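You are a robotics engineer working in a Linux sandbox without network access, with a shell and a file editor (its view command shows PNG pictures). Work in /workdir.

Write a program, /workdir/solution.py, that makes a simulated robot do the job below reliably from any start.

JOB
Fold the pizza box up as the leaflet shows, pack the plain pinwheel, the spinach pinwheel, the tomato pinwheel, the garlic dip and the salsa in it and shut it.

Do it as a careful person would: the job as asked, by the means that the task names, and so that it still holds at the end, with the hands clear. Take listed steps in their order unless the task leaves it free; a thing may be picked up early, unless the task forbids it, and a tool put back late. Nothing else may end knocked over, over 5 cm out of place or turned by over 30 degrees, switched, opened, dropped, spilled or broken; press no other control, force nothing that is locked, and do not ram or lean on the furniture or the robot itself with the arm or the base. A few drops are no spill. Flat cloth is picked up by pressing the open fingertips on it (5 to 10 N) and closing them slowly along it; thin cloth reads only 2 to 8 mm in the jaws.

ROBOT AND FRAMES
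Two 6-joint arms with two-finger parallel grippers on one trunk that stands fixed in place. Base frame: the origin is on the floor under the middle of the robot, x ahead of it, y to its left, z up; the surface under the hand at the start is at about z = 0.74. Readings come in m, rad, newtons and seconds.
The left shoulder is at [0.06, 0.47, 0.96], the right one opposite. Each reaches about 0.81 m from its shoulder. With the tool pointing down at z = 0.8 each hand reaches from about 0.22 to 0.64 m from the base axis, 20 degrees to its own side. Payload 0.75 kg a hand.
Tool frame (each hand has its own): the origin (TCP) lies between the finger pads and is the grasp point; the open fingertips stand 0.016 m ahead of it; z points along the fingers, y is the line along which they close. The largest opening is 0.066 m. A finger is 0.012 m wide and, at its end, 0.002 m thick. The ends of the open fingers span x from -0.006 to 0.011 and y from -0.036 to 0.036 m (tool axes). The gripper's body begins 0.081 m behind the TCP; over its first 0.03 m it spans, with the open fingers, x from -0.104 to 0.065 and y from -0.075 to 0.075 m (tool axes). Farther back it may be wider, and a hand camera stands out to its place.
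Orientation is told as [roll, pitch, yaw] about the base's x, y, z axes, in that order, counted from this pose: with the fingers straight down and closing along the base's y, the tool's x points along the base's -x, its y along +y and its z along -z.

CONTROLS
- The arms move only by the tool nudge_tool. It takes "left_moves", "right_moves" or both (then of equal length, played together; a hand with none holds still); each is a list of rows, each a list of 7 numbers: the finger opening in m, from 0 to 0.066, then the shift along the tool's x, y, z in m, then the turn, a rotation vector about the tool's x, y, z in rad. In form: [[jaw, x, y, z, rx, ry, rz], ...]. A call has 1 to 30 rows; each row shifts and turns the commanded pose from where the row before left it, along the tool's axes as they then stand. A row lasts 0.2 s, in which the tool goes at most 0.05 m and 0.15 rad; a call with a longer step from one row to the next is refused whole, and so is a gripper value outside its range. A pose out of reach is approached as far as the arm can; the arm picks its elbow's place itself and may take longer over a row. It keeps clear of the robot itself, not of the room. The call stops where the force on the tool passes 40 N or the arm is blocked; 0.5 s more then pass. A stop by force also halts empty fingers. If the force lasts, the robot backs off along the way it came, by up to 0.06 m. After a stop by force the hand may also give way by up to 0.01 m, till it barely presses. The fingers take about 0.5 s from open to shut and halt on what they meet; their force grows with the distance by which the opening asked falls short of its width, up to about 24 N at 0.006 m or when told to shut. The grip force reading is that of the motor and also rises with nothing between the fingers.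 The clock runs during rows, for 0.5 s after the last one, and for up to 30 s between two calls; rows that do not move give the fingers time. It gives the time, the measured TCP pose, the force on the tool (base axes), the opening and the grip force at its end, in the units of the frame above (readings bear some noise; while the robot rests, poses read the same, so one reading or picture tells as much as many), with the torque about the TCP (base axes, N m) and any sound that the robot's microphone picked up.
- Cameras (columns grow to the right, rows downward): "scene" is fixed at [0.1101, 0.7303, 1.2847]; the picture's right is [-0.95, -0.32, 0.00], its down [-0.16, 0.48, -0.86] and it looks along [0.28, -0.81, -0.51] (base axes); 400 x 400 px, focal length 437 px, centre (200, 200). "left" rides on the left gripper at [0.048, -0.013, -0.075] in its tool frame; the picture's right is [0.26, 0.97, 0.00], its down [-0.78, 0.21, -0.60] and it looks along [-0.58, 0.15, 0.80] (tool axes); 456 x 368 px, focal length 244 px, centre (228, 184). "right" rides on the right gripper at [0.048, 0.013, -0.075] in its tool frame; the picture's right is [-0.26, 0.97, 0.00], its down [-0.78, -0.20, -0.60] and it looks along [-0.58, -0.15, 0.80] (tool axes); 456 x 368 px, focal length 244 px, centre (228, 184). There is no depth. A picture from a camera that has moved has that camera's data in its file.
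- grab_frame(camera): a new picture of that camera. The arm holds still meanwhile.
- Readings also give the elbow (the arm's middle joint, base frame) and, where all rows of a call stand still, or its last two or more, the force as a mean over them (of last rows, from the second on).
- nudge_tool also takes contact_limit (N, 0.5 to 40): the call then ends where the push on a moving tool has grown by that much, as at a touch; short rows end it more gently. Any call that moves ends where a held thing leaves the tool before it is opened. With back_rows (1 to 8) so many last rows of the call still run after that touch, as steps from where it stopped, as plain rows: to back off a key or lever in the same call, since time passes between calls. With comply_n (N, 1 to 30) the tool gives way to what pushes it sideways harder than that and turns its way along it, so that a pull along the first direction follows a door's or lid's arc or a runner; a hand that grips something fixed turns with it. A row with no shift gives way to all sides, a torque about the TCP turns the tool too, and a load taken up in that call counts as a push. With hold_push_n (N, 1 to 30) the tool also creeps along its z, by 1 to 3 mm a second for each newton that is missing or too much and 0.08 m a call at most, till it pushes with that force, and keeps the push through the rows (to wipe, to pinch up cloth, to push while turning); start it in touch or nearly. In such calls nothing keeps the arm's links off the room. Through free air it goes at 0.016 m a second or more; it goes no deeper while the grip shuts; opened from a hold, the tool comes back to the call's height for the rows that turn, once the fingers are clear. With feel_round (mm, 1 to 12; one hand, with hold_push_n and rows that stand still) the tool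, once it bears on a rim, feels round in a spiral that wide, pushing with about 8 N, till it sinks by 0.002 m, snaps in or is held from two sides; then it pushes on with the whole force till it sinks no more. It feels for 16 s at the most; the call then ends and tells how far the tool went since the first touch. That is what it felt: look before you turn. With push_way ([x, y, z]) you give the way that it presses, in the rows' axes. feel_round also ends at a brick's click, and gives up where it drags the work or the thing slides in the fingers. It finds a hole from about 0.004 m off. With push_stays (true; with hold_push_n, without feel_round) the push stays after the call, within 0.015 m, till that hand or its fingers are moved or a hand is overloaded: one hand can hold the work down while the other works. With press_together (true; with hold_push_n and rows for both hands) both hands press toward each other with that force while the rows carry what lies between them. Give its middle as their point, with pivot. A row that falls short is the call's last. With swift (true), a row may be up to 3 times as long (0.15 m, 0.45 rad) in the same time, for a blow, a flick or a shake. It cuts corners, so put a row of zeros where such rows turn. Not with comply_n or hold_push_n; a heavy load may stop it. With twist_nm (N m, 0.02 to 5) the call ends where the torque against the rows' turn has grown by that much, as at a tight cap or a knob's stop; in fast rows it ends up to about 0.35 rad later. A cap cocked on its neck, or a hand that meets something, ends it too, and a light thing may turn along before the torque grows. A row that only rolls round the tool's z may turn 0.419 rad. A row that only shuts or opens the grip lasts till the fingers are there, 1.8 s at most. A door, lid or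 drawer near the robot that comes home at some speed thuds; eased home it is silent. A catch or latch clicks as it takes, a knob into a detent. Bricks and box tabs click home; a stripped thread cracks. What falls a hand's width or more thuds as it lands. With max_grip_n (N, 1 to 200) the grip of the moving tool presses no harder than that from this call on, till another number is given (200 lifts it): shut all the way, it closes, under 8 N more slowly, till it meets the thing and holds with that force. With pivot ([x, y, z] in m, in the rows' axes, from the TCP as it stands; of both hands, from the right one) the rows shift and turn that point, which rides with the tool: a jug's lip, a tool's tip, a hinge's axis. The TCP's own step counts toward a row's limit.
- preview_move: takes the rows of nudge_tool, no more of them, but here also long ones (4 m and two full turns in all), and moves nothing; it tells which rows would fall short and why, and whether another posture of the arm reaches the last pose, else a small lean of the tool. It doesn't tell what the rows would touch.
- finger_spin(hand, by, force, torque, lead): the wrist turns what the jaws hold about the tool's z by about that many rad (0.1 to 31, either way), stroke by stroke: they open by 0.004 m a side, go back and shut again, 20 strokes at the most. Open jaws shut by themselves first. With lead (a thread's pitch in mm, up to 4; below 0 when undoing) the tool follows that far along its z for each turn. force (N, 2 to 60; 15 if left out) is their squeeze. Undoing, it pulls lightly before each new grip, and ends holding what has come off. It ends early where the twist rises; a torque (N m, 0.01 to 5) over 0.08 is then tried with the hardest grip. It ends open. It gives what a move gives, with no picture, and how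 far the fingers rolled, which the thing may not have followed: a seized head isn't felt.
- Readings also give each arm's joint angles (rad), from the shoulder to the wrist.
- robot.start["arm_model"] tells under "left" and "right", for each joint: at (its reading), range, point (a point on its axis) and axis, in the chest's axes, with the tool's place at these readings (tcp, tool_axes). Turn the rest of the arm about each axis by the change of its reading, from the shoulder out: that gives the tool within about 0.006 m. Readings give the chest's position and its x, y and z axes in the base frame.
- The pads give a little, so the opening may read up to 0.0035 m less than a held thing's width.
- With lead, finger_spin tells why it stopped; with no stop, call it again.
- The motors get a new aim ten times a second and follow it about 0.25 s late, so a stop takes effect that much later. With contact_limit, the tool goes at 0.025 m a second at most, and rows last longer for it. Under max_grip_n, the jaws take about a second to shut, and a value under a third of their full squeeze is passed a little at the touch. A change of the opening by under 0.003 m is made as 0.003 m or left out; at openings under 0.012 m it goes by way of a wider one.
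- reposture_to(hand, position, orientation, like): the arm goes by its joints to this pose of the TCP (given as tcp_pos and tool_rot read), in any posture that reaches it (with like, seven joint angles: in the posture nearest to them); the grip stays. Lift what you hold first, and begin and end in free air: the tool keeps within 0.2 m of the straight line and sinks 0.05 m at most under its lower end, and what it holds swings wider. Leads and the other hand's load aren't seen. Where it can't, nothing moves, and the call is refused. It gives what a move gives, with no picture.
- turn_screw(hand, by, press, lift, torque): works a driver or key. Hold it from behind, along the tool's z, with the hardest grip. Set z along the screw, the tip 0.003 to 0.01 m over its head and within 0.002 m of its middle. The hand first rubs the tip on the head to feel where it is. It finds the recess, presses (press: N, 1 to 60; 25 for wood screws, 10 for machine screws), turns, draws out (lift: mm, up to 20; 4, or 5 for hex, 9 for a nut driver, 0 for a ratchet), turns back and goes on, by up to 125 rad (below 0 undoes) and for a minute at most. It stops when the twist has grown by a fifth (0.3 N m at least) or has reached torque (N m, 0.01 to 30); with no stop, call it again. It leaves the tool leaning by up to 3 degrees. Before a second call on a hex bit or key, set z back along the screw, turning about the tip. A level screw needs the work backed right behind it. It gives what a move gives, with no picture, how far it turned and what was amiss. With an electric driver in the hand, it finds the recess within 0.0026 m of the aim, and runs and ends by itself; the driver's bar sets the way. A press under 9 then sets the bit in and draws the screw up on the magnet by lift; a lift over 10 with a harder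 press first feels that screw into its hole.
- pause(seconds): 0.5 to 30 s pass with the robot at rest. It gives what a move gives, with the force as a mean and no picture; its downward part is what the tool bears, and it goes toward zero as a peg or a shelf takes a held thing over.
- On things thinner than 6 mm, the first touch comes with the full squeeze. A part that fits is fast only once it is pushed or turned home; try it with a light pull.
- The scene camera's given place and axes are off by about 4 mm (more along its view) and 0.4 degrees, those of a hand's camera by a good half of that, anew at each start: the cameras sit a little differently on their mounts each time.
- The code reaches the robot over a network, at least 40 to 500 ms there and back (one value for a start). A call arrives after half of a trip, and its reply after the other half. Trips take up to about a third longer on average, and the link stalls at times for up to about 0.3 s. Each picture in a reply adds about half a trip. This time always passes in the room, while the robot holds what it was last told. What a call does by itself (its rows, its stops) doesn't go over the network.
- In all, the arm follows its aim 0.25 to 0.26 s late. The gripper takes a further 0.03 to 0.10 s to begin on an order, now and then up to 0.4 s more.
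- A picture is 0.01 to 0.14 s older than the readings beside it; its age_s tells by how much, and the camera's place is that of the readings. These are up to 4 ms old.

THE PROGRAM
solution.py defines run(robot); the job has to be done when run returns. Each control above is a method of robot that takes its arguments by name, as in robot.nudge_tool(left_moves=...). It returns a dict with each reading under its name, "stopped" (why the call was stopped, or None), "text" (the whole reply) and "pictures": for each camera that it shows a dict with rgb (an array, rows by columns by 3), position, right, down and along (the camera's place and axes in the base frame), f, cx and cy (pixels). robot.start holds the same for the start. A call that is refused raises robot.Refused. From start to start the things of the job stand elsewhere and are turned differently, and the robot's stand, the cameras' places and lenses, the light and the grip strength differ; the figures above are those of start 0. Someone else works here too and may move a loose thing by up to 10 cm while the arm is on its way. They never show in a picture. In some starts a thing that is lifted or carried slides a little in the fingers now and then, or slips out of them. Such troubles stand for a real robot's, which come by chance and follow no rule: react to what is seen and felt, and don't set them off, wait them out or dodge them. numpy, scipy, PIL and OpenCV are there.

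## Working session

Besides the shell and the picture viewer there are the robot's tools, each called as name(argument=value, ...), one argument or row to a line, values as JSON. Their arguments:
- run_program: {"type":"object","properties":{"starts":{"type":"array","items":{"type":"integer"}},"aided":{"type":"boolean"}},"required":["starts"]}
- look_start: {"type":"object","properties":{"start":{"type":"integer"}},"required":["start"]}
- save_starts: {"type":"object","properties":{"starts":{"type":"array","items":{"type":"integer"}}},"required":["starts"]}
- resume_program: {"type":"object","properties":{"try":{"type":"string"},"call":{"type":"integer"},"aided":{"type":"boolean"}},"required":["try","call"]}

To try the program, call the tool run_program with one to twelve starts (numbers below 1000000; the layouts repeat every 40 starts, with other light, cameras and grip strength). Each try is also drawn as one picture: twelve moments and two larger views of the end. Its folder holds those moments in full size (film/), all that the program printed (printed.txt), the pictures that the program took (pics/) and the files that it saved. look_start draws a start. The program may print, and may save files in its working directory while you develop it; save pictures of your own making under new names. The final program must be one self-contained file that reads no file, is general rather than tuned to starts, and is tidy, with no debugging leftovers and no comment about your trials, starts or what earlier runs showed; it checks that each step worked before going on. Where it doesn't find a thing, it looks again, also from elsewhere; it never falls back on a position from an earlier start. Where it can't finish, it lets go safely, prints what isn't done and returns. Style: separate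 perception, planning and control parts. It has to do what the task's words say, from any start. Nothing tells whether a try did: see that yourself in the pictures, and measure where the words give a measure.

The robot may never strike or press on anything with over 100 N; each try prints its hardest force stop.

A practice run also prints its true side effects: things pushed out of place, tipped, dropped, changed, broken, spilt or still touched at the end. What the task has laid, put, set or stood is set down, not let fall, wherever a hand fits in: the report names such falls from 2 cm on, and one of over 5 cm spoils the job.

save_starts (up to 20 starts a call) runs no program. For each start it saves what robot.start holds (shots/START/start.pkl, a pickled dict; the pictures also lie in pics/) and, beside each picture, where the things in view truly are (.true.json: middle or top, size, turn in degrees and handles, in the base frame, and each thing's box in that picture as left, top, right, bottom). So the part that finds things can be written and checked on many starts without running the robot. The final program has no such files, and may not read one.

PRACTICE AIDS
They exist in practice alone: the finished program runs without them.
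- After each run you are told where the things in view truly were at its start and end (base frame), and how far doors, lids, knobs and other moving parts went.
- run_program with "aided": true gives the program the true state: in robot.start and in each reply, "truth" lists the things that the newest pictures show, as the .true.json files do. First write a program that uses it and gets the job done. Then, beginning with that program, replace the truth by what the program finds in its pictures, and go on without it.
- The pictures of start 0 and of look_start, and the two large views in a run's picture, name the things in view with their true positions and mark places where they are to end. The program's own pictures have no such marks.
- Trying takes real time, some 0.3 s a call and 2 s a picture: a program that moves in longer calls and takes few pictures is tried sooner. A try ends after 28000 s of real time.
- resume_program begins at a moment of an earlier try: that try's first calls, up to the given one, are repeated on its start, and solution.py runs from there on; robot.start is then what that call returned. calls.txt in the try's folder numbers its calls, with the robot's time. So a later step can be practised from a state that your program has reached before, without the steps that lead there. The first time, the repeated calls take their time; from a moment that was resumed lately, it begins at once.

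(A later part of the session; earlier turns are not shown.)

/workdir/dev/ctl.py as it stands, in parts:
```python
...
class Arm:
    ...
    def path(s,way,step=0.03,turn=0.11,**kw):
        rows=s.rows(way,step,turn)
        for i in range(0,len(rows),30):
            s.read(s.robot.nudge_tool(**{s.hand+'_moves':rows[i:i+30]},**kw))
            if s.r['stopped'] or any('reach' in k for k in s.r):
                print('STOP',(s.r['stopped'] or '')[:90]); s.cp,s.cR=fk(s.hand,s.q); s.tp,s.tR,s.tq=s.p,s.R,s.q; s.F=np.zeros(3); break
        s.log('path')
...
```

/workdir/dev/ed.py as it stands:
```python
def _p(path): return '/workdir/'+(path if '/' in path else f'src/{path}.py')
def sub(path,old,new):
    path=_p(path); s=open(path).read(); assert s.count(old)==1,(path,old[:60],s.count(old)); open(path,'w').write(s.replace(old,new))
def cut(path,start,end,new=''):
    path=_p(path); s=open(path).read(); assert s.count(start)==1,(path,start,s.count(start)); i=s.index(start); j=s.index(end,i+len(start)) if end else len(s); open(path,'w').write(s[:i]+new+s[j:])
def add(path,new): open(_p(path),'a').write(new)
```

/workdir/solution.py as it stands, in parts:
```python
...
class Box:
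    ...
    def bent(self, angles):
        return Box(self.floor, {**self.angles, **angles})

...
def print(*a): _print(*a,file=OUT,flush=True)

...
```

run_program(
  starts=[1002,1010,277,57,137,32],
  aided=true,
)

```text
start 1002: the program ran to its end; ended at 437 s after 180 calls; force stops 0; side effects: none; picture: runs/091_start1002/film.png
truly, at the start (base frame, m): pizza box middle [0.357, -0.082, 0.741], turned -173.0 degrees; plain pinwheel middle [0.402, 0.22, 0.754], turned 67.0 degrees; pizza box inside top [0.358, -0.084, 0.743], turned -173.0 degrees; spinach pinwheel middle [0.48, 0.187, 0.754], turned 137.0 degrees; tomato pinwheel middle [0.559, 0.154, 0.754], turned -153.0 degrees; garlic dip middle [0.47, 0.28, 0.754], turned -113.0 degrees; salsa middle [0.553, 0.246, 0.754], turned -113.0 degrees; small orange t-shirt middle [0.422, 0.468, 0.772], its own corners (two of the hem, then the upper outer ends) [[0.501, 0.473, 0.741], [0.429, 0.465, 0.741], [0.373, 0.567, 0.741], [0.477, 0.391, 0.741]], the middle of its top edge [0.338, 0.491, 0.745], 20% lying open; pizza box right side middle [0.237, -0.097, 0.741], turned to 0.0 degrees (shut 90.0, open 0.0); black serving tray middle [0.496, 0.225, 0.746], turned -113.0 degrees; pizza box right front ear middle [0.222, 0.03, 0.741], turned to -0.0 degrees (shut 90.0, open 0.0); pizza box front wall middle [0.342, 0.043, 0.741], turned to -0.0 degrees (shut 90.0, open 0.0); pizza box wall top middle [0.339, 0.071, 0.741], turned to -0.0 degrees (shut 90.0, open 0.0); pizza box right back ear middle [0.252, -0.222, 0.741], turned to 0.0 degrees (shut 90.0, open 0.0); pizza box back wall middle [0.372, -0.208, 0.741], turned to -0.0 degrees (shut 90.0, open 0.0); pizza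 box inner wall middle [0.336, 0.098, 0.741], turned to 0.0 degrees (shut 90.0, open 0.0)
truly, at the end (base frame, m): pizza box middle [0.41, -0.155, 0.741], turned -176.0 degrees; plain pinwheel middle [0.402, 0.22, 0.754], turned 67.0 degrees; pizza box inside top [0.41, -0.157, 0.743], turned -176.0 degrees; spinach pinwheel middle [0.48, 0.187, 0.754], turned 137.0 degrees; tomato pinwheel middle [0.559, 0.154, 0.754], turned -153.0 degrees; garlic dip middle [0.47, 0.28, 0.754], turned -113.0 degrees; salsa middle [0.553, 0.246, 0.754], turned -113.0 degrees; pizza box left back ear middle [0.519, -0.274, 0.766], turned to -2.6 degrees (shut 90.0, open 0.0); pizza box back wall middle [0.419, -0.281, 0.742], turned to 0.0 degrees (shut 90.0, open 0.0); pizza box left side middle [0.508, -0.148, 0.766], turned to 85.1 degrees (shut 90.0, open 0.0); pizza box left lid wing middle [0.539, -0.397, 0.742], turned to 1.2 degrees (shut 90.0, open 0.0); pizza box lid middle [0.428, -0.402, 0.741], turned to -0.0 degrees (shut 90.0, open 0.0); pizza box right back ear middle [0.319, -0.288, 0.766], turned to -2.6 degrees (shut 90.0, open 0.0); pizza box leaflet middle [0.7, -0.207, 0.873], turned -78.0 degrees; pizza box right side middle [0.311, -0.163, 0.766], turned to 83.5 degrees (shut 90.0, open 0.0); pizza box right lid wing middle [0.317, -0.413, 0.742], turned to 0.8 degrees (shut 90.0, open 0.0)
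truly, parts that move: pizza box right side turns from 90 (shut) to 0 (open) degrees: 0 at the start, -0.2 to 143.7 on the way, 83.5 at the end; pizza box right front ear turns from 90 (shut) to 0 (open) degrees: -0 at the start, -17.1 to 1.3 on the way, -5.4 at the end; pizza box front wall turns from 90 (shut) to 0 (open) degrees: -0 at the start, -0 to 1.1 on the way, 0.8 at the end; pizza box wall top turns from 90 (shut) to 0 (open) degrees: -0 at the start, -0 to 0.4 on the way, 0.3 at the end; pizza box right back ear turns from 90 (shut) to 0 (open) degrees: 0 at the start, -19 to 47.8 on the way, -2.6 at the end; pizza box back wall turns from 90 (shut) to 0 (open) degrees: -0 at the start, -0.5 to 0.7 on the way, 0 at the end; pizza box inner wall turns from 90 (shut) to 0 (open) degrees: 0 at the start, 0 to 0.6 on the way, 0.6 at the end; pizza box left side turns from 90 (shut) to 0 (open) degrees: 0 at the start, -0.2 to 145.3 on the way, 85.1 at the end

start 1010: the program ran to its end; ended at 411 s after 173 calls; force stops 0; side effects: none; picture: runs/091_start1010/film.png
truly, at the start (base frame, m): pizza box middle [0.335, -0.123, 0.741], turned -169.0 degrees; plain pinwheel middle [0.617, 0.255, 0.754], turned -80.0 degrees; pizza box inside top [0.335, -0.124, 0.743], turned -169.0 degrees; spinach pinwheel middle [0.533, 0.24, 0.754], turned -10.0 degrees; tomato pinwheel middle [0.449, 0.226, 0.754], turned 60.0 degrees; garlic dip middle [0.591, 0.167, 0.754], turned 100.0 degrees; salsa middle [0.503, 0.152, 0.754], turned 100.0 degrees; black serving tray middle [0.54, 0.2, 0.746], turned 100.0 degrees; small orange t-shirt middle [0.422, 0.468, 0.772], its own corners (two of the hem, then the upper outer ends) [[0.501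, 0.473, 0.741], [0.429, 0.465, 0.741], [0.373, 0.567, 0.741], [0.477, 0.391, 0.741]], the middle of its top edge [0.338, 0.491, 0.745], 20% lying open; pizza box front wall middle [0.31, 0.001, 0.741], turned to -0.0 degrees (shut 90.0, open 0.0); pizza box wall top middle [0.304, 0.028, 0.741], turned to -0.0 degrees (shut 90.0, open 0.0); pizza box inner wall middle [0.299, 0.055, 0.741], turned to 0.0 degrees (shut 90.0, open 0.0); pizza box right front ear middle [0.191, -0.022, 0.741], turned to -0.0 degrees (shut 90.0, open 0.0); pizza box right side middle [0.216, -0.147, 0.741], turned to 0.0 degrees (shut 90.0, open 0.0); pizza box left front ear middle [0.428, 0.026, 0.741], turned to -0.0 degrees (shut 90.0, open 0.0); pizza box left side middle [0.454, -0.099, 0.741], turned to 0.0 degrees (shut 90.0, open 0.0)
truly, at the end (base frame, m): pizza box middle [0.412, -0.188, 0.742], turned 177.0 degrees; plain pinwheel middle [0.617, 0.255, 0.754], turned -80.0 degrees; pizza box inside top [0.412, -0.19, 0.743], turned 177.0 degrees; spinach pinwheel middle [0.533, 0.24, 0.754], turned -10.0 degrees; tomato pinwheel middle [0.449, 0.226, 0.754], turned 60.0 degrees; garlic dip middle [0.591, 0.167, 0.754], turned 100.0 degrees; salsa middle [0.503, 0.152, 0.754], turned 100.0 degrees; pizza box right side middle [0.313, -0.183, 0.766], turned to 83.6 degrees (shut 90.0, open 0.0); pizza box right back ear middle [0.305, -0.309, 0.766], turned to -2.7 degrees (shut 90.0, open 0.0); pizza box back wall middle [0.405, -0.315, 0.742], turned to -0.0 degrees (shut 90.0, open 0.0); pizza box left side middle [0.511, -0.194, 0.766], turned to 84.0 degrees (shut 90.0, open 0.0); pizza box right front ear middle [0.319, -0.056, 0.766], turned to -1.2 degrees (shut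 90.0, open 0.0); pizza box front wall middle [0.419, -0.062, 0.742], turned to 0.6 degrees (shut 90.0, open 0.0); pizza box left back ear middle [0.505, -0.319, 0.766], turned to -2.9 degrees (shut 90.0, open 0.0); pizza box wall top middle [0.42, -0.034, 0.742], turned to 0.5 degrees (shut 90.0, open 0.0); pizza box left front ear middle [0.521, -0.067, 0.766], turned to -7.3 degrees (shut 90.0, open 0.0)
truly, parts that move: pizza box front wall turns from 90 (shut) to 0 (open) degrees: -0 at the start, -0 to 1.1 on the way, 0.6 at the end; pizza box wall top turns from 90 (shut) to 0 (open) degrees: -0 at the start, -0 to 0.5 on the way, 0.5 at the end; pizza box inner wall turns from 90 (shut) to 0 (open) degrees: 0 at the start, 0 to 0.2 on the way, 0.2 at the end; pizza box right front ear turns from 90 (shut) to 0 (open) degrees: -0 at the start, -13.7 to 1.3 on the way, -1.2 at the end; pizza box right side turns from 90 (shut) to 0 (open) degrees: 0 at the start, -0.1 to 142.5 on the way, 83.6 at the end; pizza box left front ear turns from 90 (shut) to 0 (open) degrees: -0 at the start, -19.6 to 0.2 on the way, -7.3 at the end; pizza box left side turns from 90 (shut) to 0 (open) degrees: 0 at the start, -0.3 to 144.7 on the way, 84 at the end; pizza box back wall turns from 90 (shut) to 0 (open) degrees: -0 at the start, -0.6 to 0.5 on the way, -0 at the end

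start 277: the program ran to its end; ended at 573 s after 195 calls; force stops 0; side effects: none; picture: runs/091_start277/film.png
truly, at the start (base frame, m): pizza box middle [0.361, -0.133, 0.741], turned 179.0 degrees; plain pinwheel middle [0.279, 0.14, 0.754], turned 92.0 degrees; pizza box inside top [0.361, -0.134, 0.743], turned 179.0 degrees; spinach pinwheel middle [0.364, 0.144, 0.754], turned 162.0 degrees; tomato pinwheel middle [0.449, 0.147, 0.754], turned -128.0 degrees; garlic dip middle [0.316, 0.224, 0.754], turned -88.0 degrees; salsa middle [0.406, 0.227, 0.754], turned -88.0 degrees; small orange t-shirt middle [0.372, 0.468, 0.772], its own corners (two of the hem, then the upper outer ends) [[0.451, 0.473, 0.741], [0.379, 0.465, 0.741], [0.323, 0.567, 0.741], [0.427, 0.391, 0.741]], the middle of its top edge [0.288, 0.491, 0.745], 20% lying open; pizza box right front ear middle [0.242, -0.003, 0.741], turned to -0.0 degrees (shut 90.0, open 0.0); black serving tray middle [0.363, 0.185, 0.746], turned -88.0 degrees; pizza box right side middle [0.239, -0.13, 0.741], turned to 0.0 degrees (shut 90.0, open 0.0); pizza box front wall middle [0.363, -0.006, 0.741], turned to -0.0 degrees (shut 90.0, open 0.0); pizza box wall top middle [0.363, 0.022, 0.741], turned to -0.0 degrees (shut 90.0, open 0.0); pizza box inner wall middle [0.364, 0.049, 0.741], turned to 0.0 degrees (shut 90.0, open 0.0); pizza box left front ear middle [0.484, -0.007, 0.741], turned to -0.0 degrees (shut 90.0, open 0.0); pizza box right back ear middle [0.237, -0.256, 0.741], turned to 0.0 degrees (shut 90.0, open 0.0)
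truly, at the end (base frame, m): pizza box middle [0.402, -0.191, 0.742], turned 175.0 degrees; plain pinwheel middle [0.278, 0.144, 0.754], turned 91.0 degrees; pizza box inside top [0.402, -0.193, 0.743], turned 175.0 degrees; spinach pinwheel middle [0.363, 0.146, 0.754], turned 161.0 degrees; tomato pinwheel middle [0.447, 0.149, 0.754], turned -129.0 degrees; garlic dip middle [0.315, 0.227, 0.754], turned -89.0 degrees; salsa middle [0.405, 0.23, 0.754], turned -89.0 degrees; pizza box right back ear middle [0.291, -0.307, 0.766], turned to -3.3 degrees (shut 90.0, open 0.0); pizza box back wall middle [0.391, -0.317, 0.742], turned to -0.2 degrees (shut 90.0, open 0.0); pizza box right side middle [0.303, -0.182, 0.766], turned to 83.9 degrees (shut 90.0, open 0.0); pizza box right lid wing middle [0.269, -0.431, 0.742], turned to 0.1 degrees (shut 90.0, open 0.0); pizza box lid middle [0.38, -0.437, 0.741], turned to 0.1 degrees (shut 90.0, open 0.0); pizza box left back ear middle [0.492, -0.325, 0.766], turned to -2.9 degrees (shut 90.0, open 0.0); pizza box left side middle [0.501, -0.2, 0.766], turned to 83.2 degrees (shut 90.0, open 0.0); pizza box left lid wing middle [0.491, -0.45, 0.742], turned to 1.4 degrees (shut 90.0, open 0.0); pizza box right front ear middle [0.314, -0.055, 0.766], turned to -1.2 degrees (shut 90.0, open 0.0)
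truly, parts that move: pizza box right front ear turns from 90 (shut) to 0 (open) degrees: -0 at the start, -13.5 to 1 on the way, -1.2 at the end; pizza box right side turns from 90 (shut) to 0 (open) degrees: 0 at the start, -0.1 to 142.4 on the way, 83.9 at the end; pizza box front wall turns from 90 (shut) to 0 (open) degrees: -0 at the start, -0 to 1 on the way, 0.6 at the end; pizza box wall top turns from 90 (shut) to 0 (open) degrees: -0 at the start, -0 to 0.6 on the way, 0.2 at the end; pizza box inner wall turns from 90 (shut) to 0 (open) degrees: 0 at the start, 0 to 0.4 on the way, 0.4 at the end; pizza box left front ear turns from 90 (shut) to 0 (open) degrees: -0 at the start, -18.5 to 3.3 on the way, -1.6 at the end; pizza box right back ear turns from 90 (shut) to 0 (open) degrees: 0 at the start, -16.5 to 56.5 on the way, -3.3 at the end; pizza box left side turns from 90 (shut) to 0 (open) degrees: 0 at the start, -0.2 to 144.3 on the way, 83.2 at the end

start 57: the program ran to its end; ended at 459 s after 194 calls; force stops 0; side effects: none; picture: runs/091_start57/film.png
truly, at the start (base frame, m): pizza box middle [0.364, -0.06, 0.741], turned 157.0 degrees; plain pinwheel middle [0.493, 0.353, 0.754], turned -87.0 degrees; pizza box inside top [0.364, -0.062, 0.743], turned 157.0 degrees; spinach pinwheel middle [0.409, 0.349, 0.754], turned -17.0 degrees; tomato pinwheel middle [0.324, 0.344, 0.754], turned 53.0 degrees; garlic dip middle [0.458, 0.269, 0.754], turned 93.0 degrees; salsa middle [0.368, 0.265, 0.754], turned 93.0 degrees; pizza box right side middle [0.253, -0.012, 0.741], turned to 0.0 degrees (shut 90.0, open 0.0); pizza box right front ear middle [0.304, 0.105, 0.741], turned to -0.0 degrees (shut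 90.0, open 0.0); pizza box front wall middle [0.414, 0.056, 0.741], turned to -0.0 degrees (shut 90.0, open 0.0); small orange t-shirt middle [0.372, 0.518, 0.772], its own corners (two of the hem, then the upper outer ends) [[0.451, 0.523, 0.741], [0.379, 0.515, 0.741], [0.323, 0.617, 0.741], [0.427, 0.441, 0.741]], the middle of its top edge [0.288, 0.541, 0.745], 20% lying open; pizza box right back ear middle [0.203, -0.128, 0.741], turned to 0.0 degrees (shut 90.0, open 0.0); pizza box wall top middle [0.425, 0.081, 0.741], turned to -0.0 degrees (shut 90.0, open 0.0); pizza box back wall middle [0.314, -0.176, 0.741], turned to -0.0 degrees (shut 90.0, open 0.0); pizza box inner wall middle [0.436, 0.107, 0.741], turned to 0.0 degrees (shut 90.0, open 0.0); pizza box left side middle [0.476, -0.108, 0.741], turned to 0.0 degrees (shut 90.0, open 0.0)
truly, at the end (base frame, m): pizza box middle [0.422, -0.181, 0.742], turned 178.0 degrees; plain pinwheel middle [0.493, 0.353, 0.754], turned -87.0 degrees; pizza box inside top [0.422, -0.183, 0.743], turned 178.0 degrees; spinach pinwheel middle [0.409, 0.349, 0.754], turned -17.0 degrees; tomato pinwheel middle [0.324, 0.344, 0.754], turned 53.0 degrees; garlic dip middle [0.458, 0.269, 0.754], turned 93.0 degrees; salsa middle [0.368, 0.265, 0.754], turned 93.0 degrees; pizza box right side middle [0.323, -0.177, 0.766], turned to 83.9 degrees (shut 90.0, open 0.0); pizza box right back ear middle [0.317, -0.303, 0.766], turned to -2.7 degrees (shut 90.0, open 0.0); pizza box right front ear middle [0.325, -0.05, 0.766], turned to -6.0 degrees (shut 90.0, open 0.0); pizza box back wall middle [0.417, -0.308, 0.742], turned to -0.0 degrees (shut 90.0, open 0.0); pizza box front wall middle [0.427, -0.055, 0.742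], turned to 0.2 degrees (shut 90.0, open 0.0); pizza box left side middle [0.522, -0.185, 0.766], turned to 83.5 degrees (shut 90.0, open 0.0); pizza box wall top middle [0.428, -0.027, 0.742], turned to 0.3 degrees (shut 90.0, open 0.0); pizza box left back ear middle [0.518, -0.311, 0.766], turned to -2.9 degrees (shut 90.0, open 0.0); pizza box inner wall middle [0.43, 0.0, 0.742], turned to 0.5 degrees (shut 90.0, open 0.0)
truly, parts that move: pizza box right side turns from 90 (shut) to 0 (open) degrees: 0 at the start, -0.1 to 144 on the way, 83.9 at the end; pizza box right front ear turns from 90 (shut) to 0 (open) degrees: -0 at the start, -17.8 to 1.3 on the way, -6 at the end; pizza box front wall turns from 90 (shut) to 0 (open) degrees: -0 at the start, -0 to 1.1 on the way, 0.2 at the end; pizza box right back ear turns from 90 (shut) to 0 (open) degrees: 0 at the start, -19.5 to 46.7 on the way, -2.7 at the end; pizza box wall top turns from 90 (shut) to 0 (open) degrees: -0 at the start, -0 to 0.4 on the way, 0.3 at the end; pizza box back wall turns from 90 (shut) to 0 (open) degrees: -0 at the start, -0.7 to 0.2 on the way, -0 at the end; pizza box inner wall turns from 90 (shut) to 0 (open) degrees: 0 at the start, 0 to 0.6 on the way, 0.5 at the end; pizza box left side turns from 90 (shut) to 0 (open) degrees: 0 at the start, -0.1 to 144.3 on the way, 83.5 at the end

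start 137: the program ran to its end; ended at 418 s after 161 calls; force stops 0; side effects: none; picture: runs/091_start137/film.png
truly, at the start (base frame, m): pizza box middle [0.364, -0.06, 0.741], turned 157.0 degrees; plain pinwheel middle [0.493, 0.353, 0.754], turned -87.0 degrees; pizza box inside top [0.364, -0.062, 0.743], turned 157.0 degrees; spinach pinwheel middle [0.409, 0.349, 0.754], turned -17.0 degrees; tomato pinwheel middle [0.324, 0.344, 0.754], turned 53.0 degrees; garlic dip middle [0.458, 0.269, 0.754], turned 93.0 degrees; salsa middle [0.368, 0.265, 0.754], turned 93.0 degrees; pizza box front wall middle [0.414, 0.056, 0.741], turned to -0.0 degrees (shut 90.0, open 0.0); pizza box right side middle [0.253, -0.012, 0.741], turned to 0.0 degrees (shut 90.0, open 0.0); pizza box wall top middle [0.425, 0.081, 0.741], turned to -0.0 degrees (shut 90.0, open 0.0); pizza box right front ear middle [0.304, 0.105, 0.741], turned to -0.0 degrees (shut 90.0, open 0.0); black serving tray middle [0.411, 0.308, 0.746], turned 93.0 degrees; pizza box inner wall middle [0.436, 0.107, 0.741], turned to 0.0 degrees (shut 90.0, open 0.0); small orange t-shirt middle [0.372, 0.518, 0.772], its own corners (two of the hem, then the upper outer ends) [[0.451, 0.523, 0.741], [0.379, 0.515, 0.741], [0.323, 0.617, 0.741], [0.427, 0.441, 0.741]], the middle of its top edge [0.288, 0.541, 0.745], 20% lying open; pizza box left side middle [0.476, -0.108, 0.741], turned to 0.0 degrees (shut 90.0, open 0.0); pizza box left front ear middle [0.526, 0.009, 0.741], turned to -0.0 degrees (shut 90.0, open 0.0)
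truly, at the end (base frame, m): pizza box middle [0.434, -0.185, 0.742], turned 177.0 degrees; plain pinwheel middle [0.493, 0.353, 0.754], turned -87.0 degrees; pizza box inside top [0.434, -0.186, 0.743], turned 177.0 degrees; spinach pinwheel middle [0.409, 0.349, 0.754], turned -17.0 degrees; tomato pinwheel middle [0.324, 0.344, 0.754], turned 53.0 degrees; garlic dip middle [0.458, 0.269, 0.754], turned 93.0 degrees; salsa middle [0.368, 0.265, 0.754], turned 93.0 degrees; pizza box right back ear middle [0.328, -0.306, 0.766], turned to -2.7 degrees (shut 90.0, open 0.0); pizza box back wall middle [0.428, -0.311, 0.742], turned to 0.0 degrees (shut 90.0, open 0.0); pizza box right side middle [0.335, -0.18, 0.766], turned to 83.8 degrees (shut 90.0, open 0.0); pizza box left back ear middle [0.529, -0.315, 0.766], turned to -2.5 degrees (shut 90.0, open 0.0); pizza box lid middle [0.423, -0.432, 0.741], turned to -0.0 degrees (shut 90.0, open 0.0); pizza box right lid wing middle [0.311, -0.43, 0.742], turned to 0.4 degrees (shut 90.0, open 0.0); pizza box left side middle [0.533, -0.189, 0.766], turned to 83.7 degrees (shut 90.0, open 0.0); pizza box left lid wing middle [0.534, -0.44, 0.742], turned to 1.3 degrees (shut 90.0, open 0.0); pizza box right front ear middle [0.339, -0.053, 0.766], turned to -3.5 degrees (shut 90.0, open 0.0)
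truly, parts that move: pizza box front wall turns from 90 (shut) to 0 (open) degrees: -0 at the start, -0 to 1 on the way, 0.2 at the end; pizza box right side turns from 90 (shut) to 0 (open) degrees: 0 at the start, -0.1 to 143.3 on the way, 83.8 at the end; pizza box wall top turns from 90 (shut) to 0 (open) degrees: -0 at the start, -0 to 0.4 on the way, 0.4 at the end; pizza box right front ear turns from 90 (shut) to 0 (open) degrees: -0 at the start, -15.9 to 1.3 on the way, -3.5 at the end; pizza box inner wall turns from 90 (shut) to 0 (open) degrees: 0 at the start, 0 to 0.4 on the way, 0.4 at the end; pizza box left side turns from 90 (shut) to 0 (open) degrees: 0 at the start, -0.1 to 142.1 on the way, 83.7 at the end; pizza box left front ear turns from 90 (shut) to 0 (open) degrees: -0 at the start, -12.9 to 0.1 on the way, -1 at the end; pizza box back wall turns from 90 (shut) to 0 (open) degrees: -0 at the start, -0.6 to 0.2 on the way, 0 at the end

start 32: the program ran to its end; ended at 506 s after 185 calls; force stops 0; side effects: none; picture: runs/091_start32/film.png
truly, at the start (base frame, m): pizza box middle [0.281, -0.085, 0.741], turned -175.0 degrees; plain pinwheel middle [0.322, 0.208, 0.754], turned 87.0 degrees; spinach pinwheel middle [0.407, 0.204, 0.754], turned 157.0 degrees; tomato pinwheel middle [0.492, 0.2, 0.754], turned -133.0 degrees; garlic dip middle [0.366, 0.288, 0.754], turned -93.0 degrees; salsa middle [0.456, 0.284, 0.754], turned -93.0 degrees; pizza box left side middle [0.402, -0.074, 0.741], turned to 0.0 degrees (shut 90.0, open 0.0); pizza box left front ear middle [0.39, 0.053, 0.741], turned to -0.0 degrees (shut 90.0, open 0.0); pizza box front wall middle [0.269, 0.041, 0.741], turned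 to -0.0 degrees (shut 90.0, open 0.0); black serving tray middle [0.409, 0.245, 0.746], turned -93.0 degrees; pizza box wall top middle [0.267, 0.068, 0.741], turned to -0.0 degrees (shut 90.0, open 0.0); small orange t-shirt middle [0.372, 0.518, 0.772], its own corners (two of the hem, then the upper outer ends) [[0.451, 0.523, 0.741], [0.379, 0.515, 0.741], [0.323, 0.617, 0.741], [0.427, 0.441, 0.741]], the middle of its top edge [0.288, 0.541, 0.745], 20% lying open; pizza box left back ear middle [0.413, -0.199, 0.741], turned to 0.0 degrees (shut 90.0, open 0.0); pizza box inner wall middle [0.264, 0.096, 0.741], turned to 0.0 degrees (shut 90.0, open 0.0); pizza box back wall middle [0.293, -0.211, 0.741], turned to -0.0 degrees (shut 90.0, open 0.0); pizza box leaflet middle [0.683, -0.111, 0.873], turned -73.0 degrees
truly, at the end (base frame, m): pizza box middle [0.425, -0.188, 0.742], turned 175.0 degrees; plain pinwheel middle [0.322, 0.208, 0.754], turned 87.0 degrees; pizza box inside top [0.425, -0.19, 0.743], turned 175.0 degrees; spinach pinwheel middle [0.407, 0.204, 0.754], turned 157.0 degrees; tomato pinwheel middle [0.492, 0.2, 0.754], turned -133.0 degrees; garlic dip middle [0.366, 0.288, 0.754], turned -93.0 degrees; salsa middle [0.456, 0.284, 0.754], turned -93.0 degrees; pizza box right back ear middle [0.314, -0.304, 0.766], turned to -3.0 degrees (shut 90.0, open 0.0); pizza box right side middle [0.326, -0.179, 0.766], turned to 83.8 degrees (shut 90.0, open 0.0); pizza box back wall middle [0.414, -0.314, 0.741], turned to -0.0 degrees (shut 90.0, open 0.0); pizza box left back ear middle [0.515, -0.322, 0.766], turned to -2.6 degrees (shut 90.0, open 0.0); pizza box left side middle [0.524, -0.196, 0.766], turned to 83.4 degrees (shut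 90.0, open 0.0); pizza box lid middle [0.404, -0.434, 0.741], turned to -0.0 degrees (shut 90.0, open 0.0); pizza box right lid wing middle [0.293, -0.428, 0.742], turned to 0.2 degrees (shut 90.0, open 0.0); pizza box right front ear middle [0.337, -0.052, 0.766], turned to -1.1 degrees (shut 90.0, open 0.0); pizza box front wall middle [0.436, -0.062, 0.742], turned to 0.3 degrees (shut 90.0, open 0.0)
truly, parts that move: pizza box left side turns from 90 (shut) to 0 (open) degrees: 0 at the start, -0.1 to 144.5 on the way, 83.4 at the end; pizza box left front ear turns from 90 (shut) to 0 (open) degrees: -0 at the start, -19.2 to 1.3 on the way, -7.4 at the end; pizza box front wall turns from 90 (shut) to 0 (open) degrees: -0 at the start, -0 to 1.1 on the way, 0.3 at the end; pizza box wall top turns from 90 (shut) to 0 (open) degrees: -0 at the start, -0 to 0.4 on the way, 0 at the end; pizza box left back ear turns from 90 (shut) to 0 (open) degrees: 0 at the start, -20.7 to 46.6 on the way, -2.6 at the end; pizza box inner wall turns from 90 (shut) to 0 (open) degrees: 0 at the start, 0 to 0.7 on the way, 0.6 at the end; pizza box back wall turns from 90 (shut) to 0 (open) degrees: -0 at the start, -0.6 to 0.4 on the way, -0 at the end; pizza box left lid wing turns from 90 (shut) to 0 (open) degrees: 0 at the start, 0 to 1.4 on the way, 1.4 at the end
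```

```bash
cd /workdir && for s in 1002 1010 277 57 137 32; do echo "== $s: $(grep -E 'trying again|TROUBLE|passed its limit' runs/091_start$s/out.txt | wc -l) troubles"; grep -A4 "== squeeze_up" runs/091_start$s/out.txt | grep "==" | sed -E 's/^[0-9]+ == ([a-z_]+)[^]]*\].*t=[0-9]+ /\1 /' | cut -c1-70; done
```

```text
== 1002: 0 troubles
squeeze_up [407 -181 4.8d] NS=31 NBE=23
handling [409 -179 4.7d] NS=62 NBE=17
edge_lift [410 -174 4.4d] NS=84 NFE=-5 NBE=-3
handling [412 -162 2.2d] FBE=18 NS=84 NFE=-5 NBE=-3
edge_lift [411 -155 3.7d] FS=20 FBE=24 NS=84 NFE=-5 NBE=-3
squeeze_up [395 -158 4.8d] FS=31 FBE=24 NS=84 NFE=-5 NBE=-3
handling [405 -156 4.3d] FS=64 FBE=16 NS=84 NFE=-5 NBE=-3
== 1010: 0 troubles
squeeze_up [321 -100 10.3d] FS=29 FBE=24
handling [331 -98 9.7d] FS=64 FBE=17
handling [336 -93 9.1d] FS=85 FBE=-3
edge_lift [388 -199 0.0d] FS=84 FFE=-8 FBE=-3
handling [392 -196 -1.8d] FS=84 FFE=-8 FBE=-3 NBE=20
squeeze_up [407 -196 -3.0d] FS=84 FFE=-8 FBE=-3 NS=32 NBE=24
handling [411 -195 -3.1d] FS=84 FFE=-8 FBE=-3 NS=62 NBE=18
== 277: 0 troubles
squeeze_up [330 -201 -0.4d] FS=28 FBE=23
handling [338 -204 -0.7d] FS=63 FBE=16
handling [340 -205 -0.4d] FS=85 FFE=-7 FBE=-3
edge_lift [382 -204 -0.2d] FS=83 FFE=-7 FBE=-3
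edge_lift [386 -196 -2.1d] FS=83 FFE=-7 FBE=-3 NBE=13
squeeze_up [404 -194 -4.5d] FS=83 FFE=-7 FBE=-3 NS=33 NBE=26
handling [403 -192 -4.5d] FS=83 FFE=-7 FBE=-3 NS=61 NBE=20
== 57: 0 troubles
squeeze_up [362 -157 -19.2d] FS=37 FBE=24
handling [365 -157 -18.8d] FS=62 FBE=17
handling [368 -153 -19.0d] FS=85 FFE=-7 FBE=-3
edge_lift [405 -195 0.4d] FS=84 FFE=-7 FBE=-3
handling [410 -194 -2.3d] FS=84 FFE=-7 FBE=-3 NBE=20
squeeze_up [423 -189 -2.8d] FS=84 FFE=-7 FBE=-3 NS=29 NBE=24
handling [424 -187 -2.6d] FS=84 FFE=-7 FBE=-3 NS=62 NBE=17
== 137: 0 troubles
squeeze_up [358 -45 -22.8d] FS=31 FBE=24
handling [366 -45 -23.1d] FS=63 FBE=17
handling [373 -43 -23.4d] FS=84 FBE=-3
edge_lift [409 -194 -0.0d] FS=84 FBE=-3
handling [412 -190 -1.6d] FS=84 FBE=-3 NBE=21
squeeze_up [429 -189 -2.6d] FS=84 FBE=-3 NS=31 NBE=24
handling [432 -189 -2.7d] FS=84 FBE=-2 NS=62 NBE=18
== 32: 0 troubles
squeeze_up [338 -194 0.2d] FS=33 FBE=24
handling [345 -194 0.4d] FS=63 FBE=17
handling [348 -193 0.9d] FS=85 FFE=-7 FBE=-3
edge_lift [396 -201 0.2d] FS=84 FFE=-7 FBE=-3
edge_lift [400 -193 -1.5d] FS=84 FFE=-7 FBE=-3 NBE=10
squeeze_up [419 -193 -4.5d] FS=84 FFE=-7 FBE=-3 NS=32 NBE=24
handling [423 -192 -4.8d] FS=84 FFE=-7 FBE=-3 NS=59 NBE=18
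```

```bash
cd /workdir && python3 - <<'EOF'
import glob,re,numpy as np
for pat in ('runs/08[235]_start*','runs/091_start*'):
    D={'near':[],'far':[]}
    for d in glob.glob(pat):
        L=[l for l in open(d+'/out.txt') if ' == ' in l and re.search(r't=\d+ \[',l)]
        for a,b in zip(L,L[1:]):
            m=re.search(r'squeeze_up\[(near|far)',a)
            if m:
                p=[np.array(re.search(r't=\d+ \[(-?\d+) (-?\d+)',x).groups(),float) for x in (a,b)]; D[m[1]].append(p[1]-p[0])
    print(pat,{k:(len(v),np.mean(v,0).round(1),np.abs(v).max(0)) for k,v in D.items()})
import sys
sys.path.insert(0,'/workdir/dev')
from ed import sub
sub('c_plan2','box.bent({name: 57})','box.bent({name: 62})')
EOF
cat src/*.py > solution.py && cp solution.py tmp/final_v16.py && rm -rf tmp/src_v16 && cp -r src tmp/src_v16 && python3 -c "import solution" && diff tmp/final_v15.py solution.py | wc -l
```

```text
runs/08[235]_start* {'near': (16, array([-0.4, -0.2]), array([3., 3.])), 'far': (17, array([ 2.4, -1.5]), array([10.,  5.]))}
runs/091_start* {'near': (6, array([2.2, 1.3]), array([4., 2.])), 'far': (6, array([7.7, 0.2]), array([10.,  3.]))}
27
```

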